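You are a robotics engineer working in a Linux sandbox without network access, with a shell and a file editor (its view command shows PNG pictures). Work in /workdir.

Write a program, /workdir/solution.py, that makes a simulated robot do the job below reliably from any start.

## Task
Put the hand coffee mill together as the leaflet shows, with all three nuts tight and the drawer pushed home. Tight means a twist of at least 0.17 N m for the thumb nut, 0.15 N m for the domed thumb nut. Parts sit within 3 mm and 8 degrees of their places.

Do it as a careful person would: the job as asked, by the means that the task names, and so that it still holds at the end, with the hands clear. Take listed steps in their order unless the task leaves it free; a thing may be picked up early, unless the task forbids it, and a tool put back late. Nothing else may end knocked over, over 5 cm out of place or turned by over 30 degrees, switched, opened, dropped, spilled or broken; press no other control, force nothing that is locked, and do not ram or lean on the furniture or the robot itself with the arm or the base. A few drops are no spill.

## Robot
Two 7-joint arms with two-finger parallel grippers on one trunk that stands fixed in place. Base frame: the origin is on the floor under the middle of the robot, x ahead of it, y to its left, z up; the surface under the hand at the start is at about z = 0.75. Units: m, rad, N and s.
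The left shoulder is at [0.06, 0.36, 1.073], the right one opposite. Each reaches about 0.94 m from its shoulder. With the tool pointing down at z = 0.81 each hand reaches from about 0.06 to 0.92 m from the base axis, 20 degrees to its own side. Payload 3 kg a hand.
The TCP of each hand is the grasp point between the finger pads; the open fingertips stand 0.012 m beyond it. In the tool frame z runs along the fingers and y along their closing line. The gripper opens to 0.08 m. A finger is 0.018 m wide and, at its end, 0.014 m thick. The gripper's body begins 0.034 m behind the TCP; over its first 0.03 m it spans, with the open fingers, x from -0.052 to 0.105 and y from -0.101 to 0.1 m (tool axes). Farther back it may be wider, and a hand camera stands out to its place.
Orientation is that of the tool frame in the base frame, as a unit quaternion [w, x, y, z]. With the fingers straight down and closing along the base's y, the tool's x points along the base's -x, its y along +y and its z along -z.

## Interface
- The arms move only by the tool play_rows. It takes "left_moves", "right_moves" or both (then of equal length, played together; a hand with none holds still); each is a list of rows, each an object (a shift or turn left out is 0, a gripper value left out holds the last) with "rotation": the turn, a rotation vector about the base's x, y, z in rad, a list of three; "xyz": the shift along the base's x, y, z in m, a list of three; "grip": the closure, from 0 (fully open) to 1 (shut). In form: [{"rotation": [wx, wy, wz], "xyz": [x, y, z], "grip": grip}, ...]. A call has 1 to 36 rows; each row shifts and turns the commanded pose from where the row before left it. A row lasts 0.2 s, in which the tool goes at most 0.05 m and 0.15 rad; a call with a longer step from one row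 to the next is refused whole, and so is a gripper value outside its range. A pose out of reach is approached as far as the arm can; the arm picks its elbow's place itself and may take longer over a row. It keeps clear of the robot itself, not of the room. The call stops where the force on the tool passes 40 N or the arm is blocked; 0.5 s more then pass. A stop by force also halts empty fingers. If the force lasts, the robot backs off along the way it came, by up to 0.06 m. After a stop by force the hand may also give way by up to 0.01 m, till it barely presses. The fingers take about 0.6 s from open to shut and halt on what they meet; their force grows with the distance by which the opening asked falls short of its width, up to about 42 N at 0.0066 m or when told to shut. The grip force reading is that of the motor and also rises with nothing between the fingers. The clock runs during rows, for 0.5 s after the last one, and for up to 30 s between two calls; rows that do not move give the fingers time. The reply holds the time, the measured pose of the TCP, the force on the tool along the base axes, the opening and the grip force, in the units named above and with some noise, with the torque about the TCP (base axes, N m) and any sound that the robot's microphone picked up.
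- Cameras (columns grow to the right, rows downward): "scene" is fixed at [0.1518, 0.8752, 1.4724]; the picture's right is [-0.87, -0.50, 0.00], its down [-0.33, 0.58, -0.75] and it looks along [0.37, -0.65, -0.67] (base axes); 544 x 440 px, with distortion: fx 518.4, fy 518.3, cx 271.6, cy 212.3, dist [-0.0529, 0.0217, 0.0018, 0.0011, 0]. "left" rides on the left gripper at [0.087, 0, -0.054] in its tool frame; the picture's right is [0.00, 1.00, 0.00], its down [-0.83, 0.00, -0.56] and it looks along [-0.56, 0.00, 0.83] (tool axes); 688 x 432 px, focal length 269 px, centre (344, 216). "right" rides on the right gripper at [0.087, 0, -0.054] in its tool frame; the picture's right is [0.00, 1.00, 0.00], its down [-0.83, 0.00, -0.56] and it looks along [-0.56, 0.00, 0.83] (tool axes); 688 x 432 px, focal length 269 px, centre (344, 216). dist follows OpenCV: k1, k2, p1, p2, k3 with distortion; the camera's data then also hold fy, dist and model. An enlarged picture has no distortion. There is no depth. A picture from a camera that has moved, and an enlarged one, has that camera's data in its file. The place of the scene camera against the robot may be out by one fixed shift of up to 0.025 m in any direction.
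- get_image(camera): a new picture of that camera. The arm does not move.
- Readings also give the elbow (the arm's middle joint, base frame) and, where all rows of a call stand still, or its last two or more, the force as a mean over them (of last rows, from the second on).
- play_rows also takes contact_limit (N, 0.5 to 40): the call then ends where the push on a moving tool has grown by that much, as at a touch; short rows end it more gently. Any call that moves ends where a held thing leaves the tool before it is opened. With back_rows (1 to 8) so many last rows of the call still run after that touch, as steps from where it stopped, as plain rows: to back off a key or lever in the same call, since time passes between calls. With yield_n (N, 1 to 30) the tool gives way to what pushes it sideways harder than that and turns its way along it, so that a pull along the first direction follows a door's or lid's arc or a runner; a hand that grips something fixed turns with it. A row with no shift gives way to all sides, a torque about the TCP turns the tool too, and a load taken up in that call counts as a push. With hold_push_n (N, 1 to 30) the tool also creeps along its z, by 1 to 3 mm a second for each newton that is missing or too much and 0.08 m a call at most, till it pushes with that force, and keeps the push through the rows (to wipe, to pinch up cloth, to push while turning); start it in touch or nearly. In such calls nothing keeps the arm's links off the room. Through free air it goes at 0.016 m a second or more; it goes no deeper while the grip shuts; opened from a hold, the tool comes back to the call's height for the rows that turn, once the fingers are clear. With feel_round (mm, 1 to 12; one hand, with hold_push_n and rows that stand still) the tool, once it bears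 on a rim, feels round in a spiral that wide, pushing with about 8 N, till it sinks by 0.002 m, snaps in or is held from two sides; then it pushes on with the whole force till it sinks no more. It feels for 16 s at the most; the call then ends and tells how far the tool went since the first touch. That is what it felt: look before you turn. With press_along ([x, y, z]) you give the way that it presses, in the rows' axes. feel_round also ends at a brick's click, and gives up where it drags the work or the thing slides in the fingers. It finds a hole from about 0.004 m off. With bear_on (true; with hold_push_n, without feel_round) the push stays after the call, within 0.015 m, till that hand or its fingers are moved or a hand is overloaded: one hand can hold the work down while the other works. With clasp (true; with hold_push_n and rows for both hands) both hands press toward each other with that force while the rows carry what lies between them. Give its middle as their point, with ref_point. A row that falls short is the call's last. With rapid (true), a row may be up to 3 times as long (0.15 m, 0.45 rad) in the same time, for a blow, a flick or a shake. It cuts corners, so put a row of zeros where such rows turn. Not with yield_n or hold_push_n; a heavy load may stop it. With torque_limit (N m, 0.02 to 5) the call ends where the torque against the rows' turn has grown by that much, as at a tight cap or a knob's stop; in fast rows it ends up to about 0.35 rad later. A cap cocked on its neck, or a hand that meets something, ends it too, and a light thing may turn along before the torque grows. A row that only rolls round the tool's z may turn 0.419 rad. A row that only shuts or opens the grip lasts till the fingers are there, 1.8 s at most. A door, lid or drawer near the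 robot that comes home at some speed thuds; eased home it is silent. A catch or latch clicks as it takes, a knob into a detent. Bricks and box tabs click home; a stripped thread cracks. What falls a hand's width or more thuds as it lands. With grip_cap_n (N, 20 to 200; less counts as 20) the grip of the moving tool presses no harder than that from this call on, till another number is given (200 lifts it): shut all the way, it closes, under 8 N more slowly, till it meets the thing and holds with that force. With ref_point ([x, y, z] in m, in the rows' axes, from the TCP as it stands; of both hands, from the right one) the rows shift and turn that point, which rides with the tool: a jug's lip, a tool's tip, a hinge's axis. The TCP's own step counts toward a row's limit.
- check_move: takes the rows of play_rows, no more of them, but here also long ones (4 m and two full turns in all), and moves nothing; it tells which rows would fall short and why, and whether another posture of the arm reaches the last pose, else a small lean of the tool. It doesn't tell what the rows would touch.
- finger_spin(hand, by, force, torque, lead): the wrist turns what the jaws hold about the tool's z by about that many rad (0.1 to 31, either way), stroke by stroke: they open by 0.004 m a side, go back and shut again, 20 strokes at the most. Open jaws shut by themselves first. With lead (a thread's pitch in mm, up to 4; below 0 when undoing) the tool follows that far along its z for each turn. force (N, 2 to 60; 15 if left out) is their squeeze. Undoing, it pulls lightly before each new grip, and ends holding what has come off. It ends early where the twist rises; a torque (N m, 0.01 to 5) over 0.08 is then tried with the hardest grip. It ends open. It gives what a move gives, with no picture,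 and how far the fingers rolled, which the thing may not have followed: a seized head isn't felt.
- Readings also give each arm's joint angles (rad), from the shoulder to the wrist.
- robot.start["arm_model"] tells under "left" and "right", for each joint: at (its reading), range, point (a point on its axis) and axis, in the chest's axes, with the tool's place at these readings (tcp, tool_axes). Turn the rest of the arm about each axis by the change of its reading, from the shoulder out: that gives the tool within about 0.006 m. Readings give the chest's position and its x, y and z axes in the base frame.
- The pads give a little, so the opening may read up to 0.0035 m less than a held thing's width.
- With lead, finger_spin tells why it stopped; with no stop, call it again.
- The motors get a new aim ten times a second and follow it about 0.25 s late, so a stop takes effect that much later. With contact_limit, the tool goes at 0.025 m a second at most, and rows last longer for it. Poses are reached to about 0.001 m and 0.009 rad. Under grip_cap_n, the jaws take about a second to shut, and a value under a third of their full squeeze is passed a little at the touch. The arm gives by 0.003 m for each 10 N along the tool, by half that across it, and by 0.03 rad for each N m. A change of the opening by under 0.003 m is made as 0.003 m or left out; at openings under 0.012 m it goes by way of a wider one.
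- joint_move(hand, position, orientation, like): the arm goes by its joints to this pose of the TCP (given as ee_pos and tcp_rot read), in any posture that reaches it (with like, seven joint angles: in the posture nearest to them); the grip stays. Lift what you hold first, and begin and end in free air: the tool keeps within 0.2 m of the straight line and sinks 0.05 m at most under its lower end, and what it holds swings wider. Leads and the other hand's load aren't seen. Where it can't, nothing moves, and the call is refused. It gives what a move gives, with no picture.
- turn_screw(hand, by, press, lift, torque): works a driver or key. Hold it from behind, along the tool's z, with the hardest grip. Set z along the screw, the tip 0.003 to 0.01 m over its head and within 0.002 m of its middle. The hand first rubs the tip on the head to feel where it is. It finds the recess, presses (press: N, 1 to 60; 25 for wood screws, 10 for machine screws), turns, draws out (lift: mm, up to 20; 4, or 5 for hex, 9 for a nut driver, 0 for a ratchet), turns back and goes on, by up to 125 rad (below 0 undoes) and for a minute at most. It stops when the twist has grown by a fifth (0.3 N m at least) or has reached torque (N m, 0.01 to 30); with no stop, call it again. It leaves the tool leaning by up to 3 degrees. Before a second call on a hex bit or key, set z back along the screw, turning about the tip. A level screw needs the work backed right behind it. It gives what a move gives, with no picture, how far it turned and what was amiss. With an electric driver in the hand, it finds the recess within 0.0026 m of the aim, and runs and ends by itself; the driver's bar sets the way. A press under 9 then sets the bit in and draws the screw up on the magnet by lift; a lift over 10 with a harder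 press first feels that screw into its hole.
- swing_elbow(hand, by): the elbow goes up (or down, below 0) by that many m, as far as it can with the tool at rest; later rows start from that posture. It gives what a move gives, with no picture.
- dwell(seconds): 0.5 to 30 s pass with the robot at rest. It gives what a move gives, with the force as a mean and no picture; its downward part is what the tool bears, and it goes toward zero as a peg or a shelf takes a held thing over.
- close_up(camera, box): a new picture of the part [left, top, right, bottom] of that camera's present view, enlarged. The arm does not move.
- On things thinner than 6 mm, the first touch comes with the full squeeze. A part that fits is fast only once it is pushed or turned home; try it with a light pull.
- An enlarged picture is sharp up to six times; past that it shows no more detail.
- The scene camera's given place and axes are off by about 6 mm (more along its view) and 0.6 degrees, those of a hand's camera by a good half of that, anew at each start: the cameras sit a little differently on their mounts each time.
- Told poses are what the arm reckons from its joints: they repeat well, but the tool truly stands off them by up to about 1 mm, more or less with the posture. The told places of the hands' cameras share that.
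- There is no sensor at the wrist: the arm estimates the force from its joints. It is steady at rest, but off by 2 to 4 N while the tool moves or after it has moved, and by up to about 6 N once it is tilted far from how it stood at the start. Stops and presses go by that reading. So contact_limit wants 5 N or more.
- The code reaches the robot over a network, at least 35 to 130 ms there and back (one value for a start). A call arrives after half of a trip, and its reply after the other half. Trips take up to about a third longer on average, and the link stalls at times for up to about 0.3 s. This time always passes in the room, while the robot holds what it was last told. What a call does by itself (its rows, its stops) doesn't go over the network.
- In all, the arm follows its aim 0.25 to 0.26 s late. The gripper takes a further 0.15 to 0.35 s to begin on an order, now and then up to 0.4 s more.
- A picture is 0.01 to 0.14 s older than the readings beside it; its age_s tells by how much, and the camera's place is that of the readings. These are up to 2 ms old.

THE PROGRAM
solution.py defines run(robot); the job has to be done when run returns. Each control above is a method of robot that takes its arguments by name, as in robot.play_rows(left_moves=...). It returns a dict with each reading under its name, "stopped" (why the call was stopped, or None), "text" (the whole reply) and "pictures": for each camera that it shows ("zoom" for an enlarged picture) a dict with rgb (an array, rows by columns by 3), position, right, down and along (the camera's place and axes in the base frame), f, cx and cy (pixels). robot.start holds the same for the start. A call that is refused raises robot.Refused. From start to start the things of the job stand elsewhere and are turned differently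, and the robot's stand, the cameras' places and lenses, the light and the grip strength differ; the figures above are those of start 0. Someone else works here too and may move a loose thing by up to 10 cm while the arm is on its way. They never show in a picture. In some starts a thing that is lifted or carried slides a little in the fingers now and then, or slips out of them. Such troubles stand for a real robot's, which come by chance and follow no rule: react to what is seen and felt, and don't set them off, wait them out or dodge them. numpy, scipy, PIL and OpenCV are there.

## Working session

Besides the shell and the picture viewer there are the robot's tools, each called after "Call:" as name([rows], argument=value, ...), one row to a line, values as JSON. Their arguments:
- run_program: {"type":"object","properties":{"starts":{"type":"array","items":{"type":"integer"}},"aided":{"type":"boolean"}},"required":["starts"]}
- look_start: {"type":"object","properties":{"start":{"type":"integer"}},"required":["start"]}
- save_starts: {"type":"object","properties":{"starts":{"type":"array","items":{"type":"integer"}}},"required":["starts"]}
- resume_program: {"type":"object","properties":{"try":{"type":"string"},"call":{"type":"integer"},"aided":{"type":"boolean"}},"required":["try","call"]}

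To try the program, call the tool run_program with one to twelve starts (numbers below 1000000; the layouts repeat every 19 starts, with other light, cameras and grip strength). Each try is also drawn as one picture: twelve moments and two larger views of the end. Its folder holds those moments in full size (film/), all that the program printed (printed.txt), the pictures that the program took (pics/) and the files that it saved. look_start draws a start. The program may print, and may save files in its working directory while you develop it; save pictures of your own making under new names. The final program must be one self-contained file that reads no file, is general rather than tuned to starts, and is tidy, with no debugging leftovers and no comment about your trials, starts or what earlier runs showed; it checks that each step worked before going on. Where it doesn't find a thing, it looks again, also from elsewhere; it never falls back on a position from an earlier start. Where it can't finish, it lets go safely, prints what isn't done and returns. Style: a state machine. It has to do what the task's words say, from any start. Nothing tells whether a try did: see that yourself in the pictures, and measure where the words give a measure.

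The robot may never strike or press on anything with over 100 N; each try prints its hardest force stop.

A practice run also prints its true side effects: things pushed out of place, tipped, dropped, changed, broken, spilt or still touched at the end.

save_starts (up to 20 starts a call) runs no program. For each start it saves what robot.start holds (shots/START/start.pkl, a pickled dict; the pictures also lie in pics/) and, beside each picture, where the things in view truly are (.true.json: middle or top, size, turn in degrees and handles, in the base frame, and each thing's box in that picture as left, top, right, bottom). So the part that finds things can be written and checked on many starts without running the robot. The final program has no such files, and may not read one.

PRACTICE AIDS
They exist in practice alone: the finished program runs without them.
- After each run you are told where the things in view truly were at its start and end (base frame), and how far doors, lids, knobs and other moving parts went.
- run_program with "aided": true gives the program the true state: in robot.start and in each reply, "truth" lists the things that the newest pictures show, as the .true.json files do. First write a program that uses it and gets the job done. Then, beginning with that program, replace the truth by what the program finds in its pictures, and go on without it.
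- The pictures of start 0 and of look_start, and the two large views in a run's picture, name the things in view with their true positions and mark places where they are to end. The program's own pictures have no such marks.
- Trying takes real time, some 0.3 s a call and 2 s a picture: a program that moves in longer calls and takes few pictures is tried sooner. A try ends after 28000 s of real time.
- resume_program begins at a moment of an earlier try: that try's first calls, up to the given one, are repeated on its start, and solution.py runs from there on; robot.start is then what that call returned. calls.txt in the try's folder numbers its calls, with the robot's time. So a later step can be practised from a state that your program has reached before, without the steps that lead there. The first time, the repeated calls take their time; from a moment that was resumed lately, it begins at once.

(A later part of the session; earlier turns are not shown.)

```bash
cd /workdir; for s in 200 201 202 203 204 205; do echo "== $s"; grep -E "LET GO|make_out|SETBACK| move .* t[0-9]{2,3}\.[0-9] h" runs/040_start$s/log.txt | grep -v "on purpose" | sed -E 's/ +/ /g; s/ cpu.*//; s/met ([0-9.]+) ev ([-0-9]+) .*->/\1 \2 ->/' | awk '/nowhere/{n++} n<2' | cut -c1-135; done
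```

```text
== 200
 146.1 c78 LET GO spindle row 7 of 10 [523.1 325.6 856.8] y4.4 t0.2
 155.0 c82 make_out d006 spindle 0.42 23 -> [501.3 338.6 752.4] y42.7 t8.5
 213.1 c98 make_out d007 spindle 0.61 258 -> [520.4 317.3 855.3] y-163.3 t98.3
 213.1 c98 move left spindle at [520.4 317.3 855.3] y-163.3 t98.3 h-2.9>-2.9 lean 0.00>-0.03 to [436.4 -65.2 767.9] y-162.8 t96.5
 253.5 c122 make_out d012 spindle 0.72 368 -> [436.5 -65.3 767.8] y-168.3 t97.5
 253.5 c122 move left spindle at [436.5 -65.3 767.8] y-168.3 t97.5 h-2.9>-2.8 lean 0.80>-0.90 fit
 338.5 c191 LET GO hopper row 12 of 17 [499.3 393.1 937.6] y-133.0 t0.3
 345.4 c195 make_out d032 hopper 0.29 54 -> [483.5 374.6 801.3] y175.4 t51.3
 425.3 c213 make_out d033 hopper 0.74 1533 -> [400.5 564.4 750.3] y66.7 t0.1
 473.5 c260 LET GO first thumb nut row 10 of 13 [579.9 283.4 850.0] y59.2 t0.1
 479.6 c264 make_out d048 first thumb nut 0.74 188 -> [620.5 251.8 754.8] y-68.6 t48.9
 514.7 c283 move left first thumb nut at [620.5 251.8 754.8] y-68.6 t48.9 h-2.8>-1.3 lean -0.30>-1.15 fit
 554.2 c316 LET GO second thumb nut row 5 of 15 [415.3 408.0 851.3] y22.1 t0.2
 560.7 c320 make_out d061 second thumb nut 0.43 53 -> [443.7 450.5 753.1] y-100.4 t47.1
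 605.2 c334 make_out d062 second thumb nut 0.60 149 -> [422.5 443.6 762.0] y111.2 t91.4
 654.0 c350 make_out d063 second thumb nut 0.64 164 -> [422.6 443.9 762.3] y109.4 t90.8
 654.0 c350 move left second thumb nut at [422.6 443.9 762.3] y109.4 t90.8 h-1.3>-1.3 lean -0.30>0.88 to [371.4 597.4 762.1] y108.0 t87
 709.3 c374 make_out d067 second thumb nut 0.56 145 -> [380.6 568.3 762.2] y108.2 t91.0
 709.3 c374 move left second thumb nut at [380.6 568.3 762.2] y108.2 t91.0 h-2.8>-1.7 lean -0.30>1.29 fit
 795.4 c432 make_out d085 crank 0.30 83 -> [560.9 579.9 755.3] y130.1 t52.0
 836.5 c440 make_out d086 crank 0.59 326 -> [446.1 682.9 758.3] y-83.1 t70.6
 836.5 c440 move left crank at [446.1 682.9 758.3] y-83.1 t70.6 h0.1>-0.4 lean 0.80>-0.43 to [476.0 680.7 750.0] y-111.5 t0.0
 877.7 c472 LET GO crank row 7 of 17 [475.0 529.9 844.6] y-71.1 t0.5
 885.9 c476 make_out d093 crank 0.52 280 -> [481.6 577.7 758.7] y-74.4 t60.8
 885.9 c476 move left crank at [481.6 577.7 758.7] y-74.4 t60.8 h0.2>-0.8 lean 0.55>-0.51 to [529.0 612.8 750.0] y-131.4 t0.0
 927.5 c506 SETBACK the part slipped out of the fingers
 936.5 c510 make_out d100 crank 0.65 447 -> [517.3 560.3 759.1] y-102.0 t70.3
 936.5 c510 move left crank at [517.3 560.3 759.1] y-102.0 t70.3 h-1.8>-1.8 lean -0.00>-0.03 to [406.6 679.2 759.8] y-102.0 t70.1
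 974.9 c534 make_out d107 crank 0.74 579 -> [407.4 679.5 759.9] y-102.7 t70.2
 974.9 c534 move left crank at [407.4 679.5 759.9] y-102.7 t70.2 h-0.2>-0.2 lean -0.30>0.93 to [391.5 682.2 750.0] y-105.2 t0.0
1008.9 c565 SETBACK the part slipped out of the fingers
1017.1 c569 make_out d114 crank 0.70 471 -> [411.5 609.7 749.7] y-85.2 t0.6
1055.9 c603 LET GO domed nut row 5 of 22 [630.8 135.9 770.4] y37.1 t0.6
1064.0 c607 make_out d124 domed nut 0.30 42 -> [639.4 114.3 759.2] y-69.7 t91.9
1093.4 c615 make_out d125 domed nut 0.35 81 -> [580.1 364.6 874.4] y-0.0 t2.4
1104.7 c619 make_out d126 domed nut 0.63 167 -> [640.2 103.1 749.8] y0.0 t0.6
1167.9 c672 LET GO drawer row 8 of 16 [503.8 77.5 771.2] y-29.4 t0.6
1183.5 c679 make_out d140 drawer 0.76 1509 -> [485.0 76.7 748.9] y-51.3 t0.4
== 201
 114.7 c58 LET GO spindle row 4 of 11 [638.6 187.4 849.7] y-0.6 t0.4
 120.5 c62 make_out d002 spindle 0.72 382 -> [644.8 187.0 749.9] y-0.6 t0.1
 199.8 c131 LET GO hopper row 11 of 17 [540.5 286.2 903.5] y-173.3 t0.1
 208.2 c135 make_out d022 hopper 0.70 1050 -> [527.9 326.0 755.1] y134.0 t3.6
 262.5 c181 LET GO first thumb nut row 5 of 9 [628.9 235.4 867.2] y-4.1 t0.3
 269.4 c185 make_out d037 first thumb nut 0.45 64 -> [650.5 270.8 768.6] y-167.3 t167.6
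 325.4 c203 make_out d038 first thumb nut 0.69 225 -> [673.8 174.9 769.2] y180.0 t179.6
 325.4 c203 move left first thumb nut at [673.8 174.9 769.2] y180.0 t179.6 h2.6>2.1 lean -0.30>0.88 to [555.8 527.2 768.0] y177.0 t112.
 365.5 c226 make_out d042 first thumb nut 0.78 257 -> [548.8 537.1 756.1] y15.0 t49.7
 365.5 c226 move left first thumb nut at [548.8 537.1 756.1] y15.0 t49.7 h-0.7>3.0 lean 0.00>-0.87 fit
 405.8 c260 LET GO second thumb nut row 9 of 12 [515.4 77.9 851.4] y-5.6 t0.4
 413.9 c264 make_out d051 second thumb nut 0.71 227 -> [541.0 78.9 751.2] y0.0 t0.6
 480.0 c311 make_out d064 collar 0.46 120 -> [454.3 420.8 760.0] y74.2 t60.3
 495.5 c317 make_out d065 collar 0.67 326 -> [387.0 300.7 750.4] y-0.0 t0.4
 570.1 c379 LET GO domed nut row 3 of 13 [629.5 264.5 827.0] y2.8 t0.2
 579.3 c383 make_out d085 domed nut 0.48 126 -> [663.2 262.7 763.7] y-176.5 t92.0
 579.3 c383 move left domed nut at [663.2 262.7 763.7] y-176.5 t92.0 h1.6>-2.4 lean 0.55>-1.06 fit
 674.2 c421 SETBACK the domed nut will not go in
 682.8 c429 SETBACK the left arm was stopped: stopped in row 1 (left hand): the force on the tool passed its limit at 40 N (the reading
 693.6 c433 make_out d104 domed nut 0.64 198 -> [404.7 444.4 757.6] y-0.0 t0.8
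 750.8 c470 SETBACK the domed nut does not sit in its place
 842.4 c519 make_out d120 domed nut 0.19 43 -> [713.9 403.4 749.7] y-12.4 t4.0
 852.6 c523 make_out d121 domed nut 0.38 58 -> [482.5 201.6 924.4] y102.8 t76.2
 865.0 c527 make_out d122 domed nut 0.41 51 -> [458.4 188.4 933.0] y-26.4 t119.1
 925.1 c546 make_out d123 domed nut 0.34 39 -> [714.8 402.7 752.4] y-15.5 t5.6
 934.0 c550 make_out d124 domed nut 0.50 52 -> [477.4 200.3 888.6] y-42.1 t90.0
 946.1 c554 make_out d125 domed nut 0.22 37 -> [471.1 408.8 764.3] y-72.9 t125.5
 994.2 c570 make_out d126 domed nut 0.00 50 -> [431.4 197.6 761.0] y81.0 t117.0
1005.2 c574 make_out d127 domed nut 0.58 143 -> [420.6 187.2 851.6] y-32.2 t2.5
1017.0 c578 make_out d128 domed nut 0.35 47 -> [411.4 227.5 896.3] y-92.5 t111.7
1017.0 c578 SETBACK the domed nut is nowhere to be seen
1064.5 c594 make_out d129 domed nut 0.42 33 -> [444.9 225.6 895.8] y-128.4 t70.2
1075.5 c598 make_out d130 domed nut 0.36 31 -> [374.7 -31.3 765.3] y-76.7 t101.0
1085.6 c602 make_out d131 domed nut 0.37 40 -> [326.1 -108.1 764.9] y37.7 t75.2
== 202
 170.4 c104 LET GO ring burr row 4 of 14 [534.6 301.8 850.6] y57.6 t0.3
 179.9 c108 make_out d014 ring burr 0.63 535 -> [520.1 313.7 749.6] y53.7 t0.1
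 244.8 c152 LET GO hopper row 12 of 17 [626.5 311.6 937.8] y141.2 t0.5
 250.5 c156 make_out d029 hopper 0.29 217 -> [581.4 332.8 807.7] y-165.2 t117.3
 342.2 c181 SETBACK the hopper is nowhere to be seen
== 203
 169.1 c105 LET GO ring burr row 19 of 22 [654.3 209.3 937.9] y-65.5 t0.3
 175.0 c109 make_out d014 ring burr 0.39 57 -> [640.1 198.8 854.6] y27.5 t138.3
 273.7 c126 make_out d015 ring burr 0.27 77 -> [491.7 379.4 785.5] y-125.1 t106.3
 310.7 c130 make_out d016 ring burr 0.74 596 -> [634.7 209.2 838.4] y101.1 t4.0
 414.5 c223 LET GO first thumb nut row 8 of 11 [647.7 89.4 850.9] y-36.6 t0.2
 419.0 c227 make_out d044 first thumb nut 0.70 205 -> [633.3 65.1 768.0] y-180.0 t179.3
 419.0 c227 move left first thumb nut at [633.3 65.1 768.0] y-180.0 t179.3 h0.5>0.5 lean -0.30>0.88 to [387.1 204.2 768.1] y154.1 t112.
 446.2 c249 make_out d048 first thumb nut 0.00 51 -> [395.9 196.4 746.6] y-172.0 t38.6
 495.5 c273 SETBACK the right arm finds no way
 496.6 c274 SETBACK the right arm finds no way
 497.6 c275 SETBACK the right arm finds no way
 498.5 c276 SETBACK the right arm finds no way
 499.5 c277 SETBACK the right arm finds no way
 500.5 c278 SETBACK the right arm finds no way
== 204
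 187.1 c99 LET GO spindle row 7 of 11 [603.7 372.9 857.6] y-18.6 t0.5
 196.4 c103 make_out d010 spindle 0.57 265 -> [562.5 396.7 748.9] y14.3 t4.6
 242.8 c142 LET GO ring burr row 8 of 16 [628.1 279.9 930.1] y-178.1 t0.4
 250.3 c146 make_out d021 ring burr 0.46 176 -> [624.6 255.3 768.5] y133.2 t75.2
 250.3 c146 SETBACK no hand could take it as it lay
 284.5 c150 make_out d022 ring burr 0.33 114 -> [587.5 285.0 768.9] y173.0 t61.9
 379.4 c166 make_out d023 ring burr 0.53 427 -> [622.8 268.0 836.4] y172.2 t0.3
 458.8 c207 LET GO hopper row 9 of 20 [639.1 535.6 873.9] y133.0 t0.4
 463.4 c211 make_out d035 hopper 0.72 1538 -> [635.7 543.8 749.4] y134.3 t0.1
 634.0 c364 LET GO domed nut row 9 of 16 [574.9 290.4 889.9] y-18.4 t0.7
 643.5 c368 make_out d085 domed nut 0.50 46 -> [608.7 291.4 766.9] y-176.0 t127.8
 697.1 c384 make_out d086 domed nut 0.53 148 -> [576.9 221.7 749.1] y-28.3 t1.3
 746.2 c421 LET GO drawer row 12 of 19 [516.8 386.4 889.1] y-144.8 t0.2
 753.0 c425 make_out d097 drawer 0.29 308 -> [574.7 342.3 849.0] y-135.6 t145.5
 821.9 c449 SETBACK the drawer is nowhere to be seen
 900.1 c465 make_out d098 drawer 0.40 542 -> [576.0 375.4 802.8] y-30.7 t117.5
== 205
 144.9 c77 LET GO spindle row 9 of 15 [540.6 199.1 821.3] y-22.8 t0.2
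 151.2 c81 make_out d006 spindle 0.30 26 -> [566.0 111.4 756.2] y171.2 t65.3
 211.1 c99 make_out d007 spindle 0.62 305 -> [564.5 275.1 767.9] y51.6 t97.2
 211.1 c99 move left spindle at [564.5 275.1 767.9] y51.6 t97.2 h-2.2>-1.4 lean -0.30>1.40 fit
 371.0 c227 LET GO second thumb nut row 3 of 19 [519.4 390.8 778.9] y-0.7 t0.3
 380.1 c231 make_out d045 second thumb nut 0.44 98 -> [523.1 431.4 769.0] y93.4 t111.0
 406.3 c239 make_out d046 second thumb nut 0.28 34 -> [555.3 80.7 884.7] y-152.2 t93.8
 418.1 c243 make_out d047 second thumb nut 0.33 18 -> [547.7 373.3 752.4] y160.5 t30.1
 428.1 c247 make_out d048 second thumb nut 0.77 225 -> [549.0 474.5 763.0] y-132.8 t90.2
 428.1 c247 move left second thumb nut at [549.0 474.5 763.0] y-132.8 t90.2 h-0.8>-2.6 lean -0.30>1.27 fit
 473.7 c280 LET GO collar row 14 of 21 [549.3 176.1 890.6] y-25.9 t0.4
 480.1 c284 make_out d057 collar 0.70 267 -> [577.3 228.2 750.4] y-0.0 t1.0
 625.6 c400 LET GO drawer row 13 of 22 [429.3 28.6 953.8] y-52.1 t0.2
 638.5 c405 make_out d089 drawer 0.71 419 -> [470.4 5.6 775.9] y143.8 t86.7
 666.0 c410 SETBACK no hand could take it as it lay
 673.2 c414 make_out d090 drawer 0.42 340 -> [480.5 154.7 794.8] y94.3 t72.8
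 741.1 c438 SETBACK the drawer is nowhere to be seen
 818.4 c454 make_out d091 drawer 0.59 18 -> [530.9 39.8 795.6] y56.1 t84.5
```

```bash
cd /workdir && ls dev && wc -l dev/*.py | tail -60 && cat dev/build.sh && cat dev/h_job.py
```

```text
a_geom.py
b_fit.py
build.sh
c_parts.py
d_arm.py
dim2.py
dim3.py
dimfit.py
e_find.py
f_plan.py
g_crew.py
h_job.py
lay.py
lg.sh
lib0.py
mock.py
mont.py
mosaic.py
mount0.npy
off.py
rect.py
res.sh
st.py
sv.py
t1.py
t10.py
t11.py
t12.py
t13.py
t14.py
t15.py
t16.py
t17.py
t18.py
t19.py
t2.py
t20.py
t21.py
t22.py
t23.py
t24.py
t25.py
t26.py
t27.py
t28.py
t29.py
t3.py
t30.py
t31.py
t32.py
t33.py
t34.py
t35.py
t4.py
t5.py
t6.py
t7.py
t8.py
t9.py
tv.py
x1.py
x2.py
x3.py
x4.py
x5.py
z_debug.py
z_drop.py
z_res.py
z_x1.py
    75 dev/dimfit.py
   175 dev/e_find.py
   578 dev/f_plan.py
   463 dev/g_crew.py
   436 dev/h_job.py
    30 dev/lay.py
    50 dev/lib0.py
    84 dev/mock.py
    13 dev/mont.py
    14 dev/mosaic.py
    26 dev/off.py
    40 dev/rect.py
    13 dev/st.py
     8 dev/sv.py
    17 dev/t1.py
     8 dev/t10.py
     6 dev/t11.py
     9 dev/t12.py
     8 dev/t13.py
    18 dev/t14.py
    19 dev/t15.py
    20 dev/t16.py
    18 dev/t17.py
    15 dev/t18.py
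    17 dev/t19.py
    23 dev/t2.py
    10 dev/t20.py
    13 dev/t21.py
    15 dev/t22.py
    30 dev/t23.py
    10 dev/t24.py
    18 dev/t25.py
    13 dev/t26.py
    18 dev/t27.py
    11 dev/t28.py
    12 dev/t29.py
    26 dev/t3.py
    16 dev/t30.py
    17 dev/t31.py
     6 dev/t32.py
    13 dev/t33.py
    16 dev/t34.py
     5 dev/t35.py
    22 dev/t4.py
    16 dev/t5.py
    30 dev/t6.py
    16 dev/t7.py
     7 dev/t8.py
    18 dev/t9.py
    16 dev/tv.py
   105 dev/x1.py
    23 dev/x2.py
    47 dev/x3.py
    16 dev/x4.py
    16 dev/x5.py
   110 dev/z_debug.py
    19 dev/z_drop.py
    14 dev/z_res.py
    12 dev/z_x1.py
  4028 total
#!/bin/sh
cd /workdir/dev && cat a_geom.py b_fit.py e_find.py c_parts.py d_arm.py f_plan.py g_crew.py h_job.py $1 > ../solution.py && python3 -m py_compile ../solution.py && rm -rf ../__pycache__


# --------------------------------------------------------------------------- the job

PLINTH = 67 * MM            # how far before its entry the drawer's far end lies on the case's plinth
STEP_UP = 8 * MM            # how much too high it is brought there
# How near to home the drawer has to be seen, and else how far past home the next push aims, mm. A push that aims
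# past home ends at the drawer's stop, so each leaves less to be asked of the picture.
PUSHES = ((1, 1), (1, 3), (2.5, 6), (3, None))
HOME = 1.5 * MM             # how near to its seat a nut has to be seen
SETBACKS_A_STEP, MOVES_A_STEP = 10, 16
TIME_ALLOWED = 4000         # s


class State(Enum):
    SURVEY = auto()         # find the parts and the obstacles
    PLAN = auto()           # choose what to do next
    FIND = auto()           # look for a part whose place is not known
    MEASURE = auto()        # see how the spindle's square is turned
    GRASP = auto()
    CARRY = auto()
    SEAT = auto()           # put the held part into its place on the mill
    CHECK = auto()          # see that it sits there
    SET_DOWN = auto()       # put the held part on the table
    SHOVE = auto()          # push a part that no hand can take into another place or pose
    TIGHTEN = auto()
    PUSH = auto()           # push the drawer home
    RECOVER = auto()        # get free after a setback
    LEAVE = auto()          # take the hands clear and tell what is not done
    END = auto()


class Job:
    """The state machine. Each state is a method that returns the next one, or raises a setback."""

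    def __init__(self, robot):
        self.crew = Crew(robot)
        self.bench = self.crew.bench
        self.step = self.bench.case         # the first part of the leaflet that is not done
        self.move = None
        self.ways_out = {}                  # for a hand in a tight place, the pose that frees it
        self.setbacks, self.moves = Counter(), Counter()
        self.surveyed = self.measured = False

    def run(self):
        state = State.SURVEY
        while state is not State.END:
            try:
                state = getattr(self, state.name.lower())()
            except Exception as trouble:
                state = self.take_note(trouble)

    def take_note(self, trouble):
        """Books a setback; after every few, the whole table is looked over afresh."""
        print(f"{self.step.name}: {trouble}")
        self.setbacks[self.step] += 1
        if self.setbacks[self.step] % 4 == 0:
            self.surveyed = False
        if isinstance(trouble, Dropped):
            self.lose_hold()
        return State.RECOVER if self.setbacks[self.step] < SETBACKS_A_STEP + 4 else State.LEAVE

    def lose_hold(self):
        hold, self.crew.hold = self.crew.hold, None
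        if hold:
            frame = hold.arm.tool @ inverse(hold.grip)
            hold.part.frame, hold.part.known = shifted(frame, Z * (TABLE - lowest(hold.part.shape, frame))), False

    def come_out(self):
        while self.ways_out:
            arm, tool = self.ways_out.popitem()
            arm.go(tool)

    # ---- choosing and finding

    def survey(self):
        self.crew.survey()
        self.surveyed = True
        return State.PLAN

    def missing(self):
        """A part that has to be found before going on."""
        return next((part for part in self.bench.parts
                     if not part.known and (part is self.step or part.frame is not None)), None)

    def plan(self):
        bench = self.bench
        if all(part.done for part in bench.parts):
            return State.LEAVE
        part = self.step = next(part for part in bench.parts if not part.done)
        bench.caution, clock = 1, max(arm.reading["t"] for arm in bench.arms)
        if self.setbacks[part] >= SETBACKS_A_STEP or self.moves[part] >= MOVES_A_STEP or clock > TIME_ALLOWED:
            return State.LEAVE
        if not self.surveyed:
            return State.SURVEY
        if self.missing():
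            return State.FIND
        if part.mounted:
            return State.PUSH if part is bench.drawer else State.TIGHTEN
        if part is bench.crank and not self.measured:
            return State.MEASURE
        self.moves[part] += 1
        if part is bench.case:
            self.move = None if self.moves[part] > 8 or bench.roomy(part.frame, 1 / self.moves[part]) else bench.relocation()
            part.done = self.move is None
            return State.PLAN if part.done else State.GRASP
        self.move = bench.safest(lambda: bench.moves(part))
        return State.GRASP if self.move else State.SHOVE

    def find(self):
        crew, part = self.crew, self.missing()
        if part is self.bench.case:
            views = [view for view, in crew.tour(STEPS[:1])]
            crew.spot_case(views)
            crew.measure_case(views)
            return State.PLAN
        if part.frame is None or not (part is self.step and crew.search_entry(part)
                                      or crew.examine(part, part.frame) or crew.search_near(part)):
            if not crew.search_table(part, self.setbacks[self.step]):
                part.frame = None
                raise Setback(f"the {part.name} is nowhere to be seen")
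        if part is self.step:
            self.bench.admit(part)
        return State.PLAN

    def measure(self):
        crew, bench, arm = self.crew, self.bench, self.bench.left
        bench.kept_side = next((side for _, side, _, _ in bench.brakes(bench.built(bench.crank))), math.nan)
        crew.call_in(arm)
        square = carry(bench.spindle.frame, Z * SQUARE * MM)
        for tool in islice(bench.viewpoints(arm, square, 0.01, heading_of(arm.tool), (0,)), 0, None, 3):
            with suppress(NoWay):
                crew.travel(arm, tool)
                crew.sight_case(arm)
                self.measured = crew.sight_square(arm)
            if self.measured:
                return State.PLAN
        raise Setback("the spindle's square is not to be seen")

    # ---- taking and placing

    def grasp(self):
        crew, hold = self.crew, self.move.hold
        arm, part, before = hold.arm, hold.part, hold.part.frame
        crew.call_in(arm)
        if self.move.fitting and part is self.bench.drawer:
            crew.face_case(arm, heading_of(self.move.goal @ hold.grip))     # the held drawer hides the case
        part.spoilt += (part.frame @ hold.grip,)
        crew.travel(arm, shifted(part.frame @ hold.grip, Z * HOVER), min(hold.width + TO_TAKE, SPAN))
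        lying = lowest(part.shape, part.frame) < TABLE + 3 * MM and tilt_of(part.frame) < 0.1
        part.known = crew.sight(arm, part, LYING if lying else ANYHOW)
        if not part.known or apart(part.frame, before) > 5 * MM or np.linalg.norm(turn_between(part.frame, before)) > 0.2:
            part.spoilt = part.spoilt[:-1]
            return State.PLAN
        tool = part.frame @ hold.grip
        self.ways_out[arm] = shifted(tool, Z * HOVER)
        arm.go(shifted(tool, Z * 18 * MM))
        if arm.feel(tool) > 2 * MM:
            raise Setback(f"the fingers met something on the way down to the {part.name}")
        arm.settle(tool)
        arm.grip(0)
        if not hold.width - 4 * MM < arm.opening < hold.width + 2 * MM:
            arm.grip(min(hold.width + TO_TAKE, SPAN))
            part.known = False
            raise Setback(f"the fingers did not close on the {part.name} as they should")
        crew.hold, part.spoilt = hold._replace(grip=inverse(part.frame) @ arm.tool), ()
        self.ways_out.clear()
        arm.shift(Z * (8 * MM if part is self.bench.case else RISE))
        lifted = arm.tool @ inverse(crew.hold.grip)
        self.check_hold()
        sagged = np.linalg.norm(turn_between(part.frame, lifted) * (1, 1, 0)) > 0.1
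        if lying and self.move.fitting and (sagged or apart(crew.hold.grip, hold.grip) > 4 * MM):
            raise Setback(f"the {part.name} has begun to slide in the fingers")
        return State.CARRY

    def check_hold(self):
        if not self.crew.gauge():
            raise Setback(f"the {self.crew.hold.part.name} does not sit in the fingers as it should")

    def carry(self):
        hold, goal = self.crew.hold, self.move.goal
        if not self.move.fitting:
            self.crew.travel(hold.arm, shifted(goal @ hold.grip, Z * 14 * MM))
            return State.SET_DOWN
        if apart(hold.grip, self.move.hold.grip) > 2 * MM or not np.allclose(hold.grip, self.move.hold.grip, atol=0.08):
            goal = self.bench.landing(hold, self.bench.cloud(hold.part), {})[1]
        if goal is None:
            raise Setback(f"the {hold.part.name} has turned in the fingers")
        gate = shifted(goal @ hold.grip, self.bench.way(hold.part) * hold.part.gates[0] * MM)
        if hold.part in self.bench.nuts:
            for tool in self.bench.round_hopper(hold.arm, gate):
                self.crew.travel(hold.arm, tool)
        self.crew.travel(hold.arm, shifted(gate, Z * STEP_UP) if hold.part is self.bench.drawer else gate)
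        return State.SEAT

    def aim(self, gate):
        """The tool pose that puts the held part at its entry, from fresh measures of both."""
        crew, bench = self.crew, self.bench
        arm, part = crew.hold.arm, crew.hold.part
        self.check_hold()
        crew.sight_case(arm)
        over_spindle = part.entry[2, 3] + gate * part.way[2] > 0.13
        if over_spindle:
            crew.sight_square(arm)
        entry = bench.nearest_entry(part)
        if np.linalg.norm(turn_between(part.frame, entry)) > 0.85:
            raise Setback(f"the {part.name} has turned in the fingers")
        if over_spindle:
            entry[:2, 3] = bench.spindle.frame[:2, 3]
        return entry @ crew.hold.grip

    def advance(self, gate, end):
        """Takes the held part from one distance before its entry to a lesser one, or else back; tells which."""
        arm, part = self.crew.hold.arm, self.crew.hold.part
        tool, way = self.aim(gate), self.bench.way(part)
        if apart(arm.tool, shifted(tool, way * gate)) > 3 * MM:
            arm.go(shifted(tool, way * gate))
            tool = self.aim(gate)
        arm.settle(shifted(tool, way * gate))
        goal, allowed = shifted(tool, way * end), 2 * MM if end > 0 else part.slack - end
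        if arm.feel(goal) < allowed or arm.wriggle(goal, -way) < allowed:
            return True
        arm.go(shifted(tool, way * gate))
        return False

    def slide_in(self):
        """Sets the drawer's far end on the plinth, which gives it its height, and slides it in as far as the hand
        has room; tells whether it went."""
        self.check_hold()
        arm, drawer, grip, width = self.crew.hold
        entry, way, cloud = self.bench.nearest_entry(drawer), self.bench.way(drawer), self.bench.cloud(drawer)
        tool = pivoted(entry, entry[:3, 3], entry[:3, 0] * -0.015) @ grip
        for back, up in ((drawer.gates[0] * MM, STEP_UP), (PLINTH, STEP_UP), (PLINTH, 0)):
            arm.settle(shifted(tool, way * back + Z * up))
        spare = min(room(shifted(tool, Z * rise), width + TO_LET_GO, cloud, 1) for rise in (0, CLEAR))
        goal = shifted(tool, -way * np.clip(spare - 5 * MM, 0, 10 * MM))
        short = arm.feel(goal)
        if short > 3 * MM:
            short = arm.wriggle(goal, -way)
            arm.shift(way * max(-short, 0))
        return short < drawer.slack

    def seat(self):
        crew, bench = self.crew, self.bench
        arm, part = crew.hold.arm, crew.hold.part
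        way, stops = bench.way(part), np.array([*part.gates, -1]) * MM
        self.ways_out[arm], self.measured = arm.tool, False
        if not (self.slide_in() if part is bench.drawer else
                all(any(self.advance(*stage) for _ in range(3)) for stage in zip(stops, stops[1:]))):
            raise Setback(f"the {part.name} will not go in")
        part.frame, part.mounted = bench.on_way(part, arm.tool @ inverse(crew.hold.grip)), True
        width, crew.hold = crew.hold.width, None
        self.ways_out.clear()
        arm.grip(width + TO_LET_GO)
        arm.shift(Z * CLEAR)
        arm.shift(way * max(part.gates[0] * MM - CLEAR, 10 * MM))
        return State.CHECK

    def check(self):
        hold, part = self.move.hold, self.step
        self.crew.sight_case(hold.arm)
        part.known = self.crew.sight(hold.arm, part, SEATED, swung(part.frame, hold.grip, SAGS))
        if not self.bench.admit(part):
            raise Setback(f"the {part.name} does not sit in its place")
        return State.PLAN

    def set_down(self):
        crew, seen = self.crew, self.crew.gauge()
        arm, part, grip, width = crew.hold
        if seen and np.linalg.norm(turn_between(part.frame, self.move.goal)) < 0.25:
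            arm.settle(shifted(self.move.goal @ grip, Z * 10 * MM))
        foot = min(lowest(part.shape, arm.tool @ inverse(grip)) + 1 * MM, underside(arm.tool))
        arm.feel(shifted(arm.tool, Z * (TABLE - foot)))
        self.lose_hold()
        arm.grip(min(width + TO_LET_GO, SPAN))
        arm.shift(Z * HOVER)
        if tilt_of(part.frame) < 0.3:
            part.frame = upright(part.frame)
            part.known = crew.sight(arm, part, LYING)
        return State.PLAN

    def shove(self):
        part = self.step
        stroke = self.bench.safest(lambda: self.bench.shoves(part))
        if stroke:
            arm, start, end = stroke
            self.crew.call_in(arm)
            self.crew.travel(arm, shifted(start, Z * HOVER), 0)
            if arm.feel(start) < 2 * MM:
                arm.feel(end)
            arm.shift(Z * HOVER)
            part.frame = shifted(part.frame, (end - start)[:3, 3])
        part.known, part.spoilt = False, ()
        raise Setback("no hand could take it as it lay")

    # ---- screwing and pushing

    def over_nut(self, nut, heading):
        """The tool pose that grips a nut on its thread, and how far the nut has yet to go down."""
        crew, bench = self.crew, self.bench
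        crew.sight_case(bench.left)
        home = bench.home(nut)[:3, 3]
        nut.frame = pose((*home[:2], nut.frame[2, 3]))
        if not crew.sight(bench.left, nut, ON_AXIS):
            nut.mounted = nut.known = False
            raise Setback(f"the {nut.name} is not on its thread")
        return bench.screw_tool(nut, nut.frame[:3, 3], heading), nut.frame[2, 3] - home[2]

    def run_down(self, nut, heading, sweep):
        """Screws a nut on till it has come home and the fingers slip on it, then tries whether it is tight."""
        arm = self.bench.left
        tool, gap = self.over_nut(nut, heading)
        arm.go(shifted(tool, Z * 14 * MM))
        if arm.feel(tool) > 2 * MM:
            raise Setback(f"the fingers met something on the way down to the {nut.name}")
        stroke, gaps = arm.stroke_rows(sweep, nut.pinches[0].width * MM, SCREW_OPENING), [gap]
        while len(gaps) < 7 or gaps[-7] - gaps[-1] > 1 * MM:
            arm.settle(tool)
            arm.play(stroke * (36 // len(stroke)))
            tool, gap = self.over_nut(nut, heading)
            gaps.append(gap)
            if max(gaps[-3:]) < HOME:
                arm.settle(tool)
                tight = arm.withstands(nut.twist * (1.05 if self.setbacks[nut] else 1.2))
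                arm.go(tool)
                if tight:
                    return
        raise Setback(f"the {nut.name} does not go home")

    def stop_crank(self):
        """Puts the right hand in the way of the crank's knob; returns that side and the window left for the nut."""
        crew, bench = self.crew, self.bench
        crew.park(bench.left)
        for bench.caution, least in product(CAUTIONS, (FAIR_SWEEP, LEAST_SWEEP)):
            for stop, side, heading, sweep in bench.brakes(bench.cloud(bench.dome, bench.crank), least):
                if abs(wrap(side - yaw_of(bench.crank.frame))) > KNOB_ROOM:
                    with suppress(NoWay):
                        crew.travel(bench.right, stop @ pose(-Z * STAND_OFF), 0)
                        self.ways_out[bench.right] = bench.right.tool
                        bench.right.go(stop)
                        return side, heading, sweep
        raise Setback("there is no room to stop the crank")

    def turn_crank(self, heading, sweep):
        """Turns the crank, by its tight nut, to the side where the leaflet shows it."""
        bench, arm = self.bench, self.bench.left
        for _ in range(12):
            self.crew.sight_crank(arm)
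            ahead = wrap(yaw_of(bench.crank.frame) - yaw_of(bench.case.frame) - 3.06) + 3.06
            if ahead < 0.06:
                return
            angle = min(ahead, sweep)
            arm.settle(self.over_nut(bench.dome, heading)[0])
            arm.play(arm.stroke_rows(angle, bench.dome.pinches[0].width * MM, SCREW_OPENING))
            bench.crank.frame = bench.crank.frame @ pose(yaw=-angle)

    def tighten(self):
        crew, bench, nut = self.crew, self.bench, self.step
        left, right = bench.arms
        if nut is bench.dome:
            side, heading, sweep = self.stop_crank()
        else:
            heading, sweep = bench.safest(lambda: [bench.window(nut, bench.cloud(nut), LEAST_SWEEP)]) or (None, None)
            if sweep is None:
                raise Setback("there is no room to turn it")
            crew.call_in(left)
        crew.travel(left, shifted(bench.screw_tool(nut, nut.frame[:3, 3], heading), Z * HOVER), SCREW_OPENING)
        self.ways_out[left] = left.tool
        self.run_down(nut, heading, sweep)
        nut.done = True
        if nut is bench.dome:
            bench.crank.frame = pose(bench.crank.frame[:3, 3], yaw=side + 0.3)
            right.go(self.ways_out.pop(right))
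            self.turn_crank(heading, sweep)
        self.come_out()
        return State.PLAN

    def push(self):
        crew, bench, drawer = self.crew, self.bench, self.bench.drawer
        arm, tool = bench.safest(lambda: [bench.pusher(bench.cloud(drawer))]) or (None, None)
        if arm is None:
            raise Setback("there is no room to push it")
        grip, way, back = inverse(bench.case.frame) @ tool, bench.way(drawer), drawer.rest_of_way * MM
        crew.call_in(arm)
        for allowed, beyond in PUSHES:
            crew.travel(arm, shifted(bench.case.frame @ grip, way * (back + RUN_UP) + Z * OUTLOOK), 0)
            crew.sight_case(arm)
            places = [shifted(bench.home(drawer), way * out) for out in np.arange(0, 0.09, 0.012)]
            seen = crew.sight(arm, drawer, (0.003, 0.003, 0.002, 0.02, 0.02, 0.02), far=places)
            off = carry(drawer.frame, DRAWER_KNOB) - carry(bench.home(drawer), DRAWER_KNOB)
            if seen and off @ way < allowed * MM:
                drawer.done = True
                return State.PLAN
            if beyond:
                arm.go(shifted(bench.case.frame @ grip, off + way * (max(back - off @ way, 0) + RUN_UP)))
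                self.ways_out[arm] = arm.tool
                short = arm.feel(shifted(bench.case.frame @ grip, -way * beyond * MM), 12)
                drawer.frame = shifted(bench.home(drawer), way * max(short - beyond * MM, 0))
                self.come_out()
        drawer.known = drawer.mounted = seen
        raise Setback("the drawer does not go home")

    # ---- getting free

    def recover(self):
        crew, bench = self.crew, self.bench
        if crew.hold and crew.hold.arm.opening < 0.4 * crew.hold.width:
            self.lose_hold()
        self.come_out()
        hold = crew.hold
        if hold is None:
            return State.PLAN
        cloud = np.vstack([bench.cloud(hold.part), bench.case.cloud[:0 if hold.part is bench.case else None]])
        here = hold.part.middle(hold.arm.tool @ inverse(hold.grip))
        spots = [here[:2], *bench.free_spots(here, cloud)]
        for goal, _ in bench.set_downs(hold, spots, cloud, heading_of(hold.arm.tool)):
            self.move = Move(hold, goal, False)
            return State.CARRY
        self.move = Move(hold, hold.arm.tool @ inverse(hold.grip), False)
        return State.SET_DOWN

    def leave(self):
        hold, self.crew.hold = self.crew.hold, None
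        for arm in self.bench.arms:
            with suppress(Exception):
                if hold and hold.arm is arm:
                    arm.feel(shifted(arm.tool, Z * (TABLE + 15 * MM - arm.tool[2, 3])))
                    arm.grip(min(arm.opening + TO_TAKE, SPAN))
                self.crew.park(arm)
        undone = [part.name for part in self.bench.parts if not part.done]
        print(f"Not done: {', '.join(undone)}." if undone else "The mill is put together.")
        return State.END


def run(robot):
    Job(robot).run()
```

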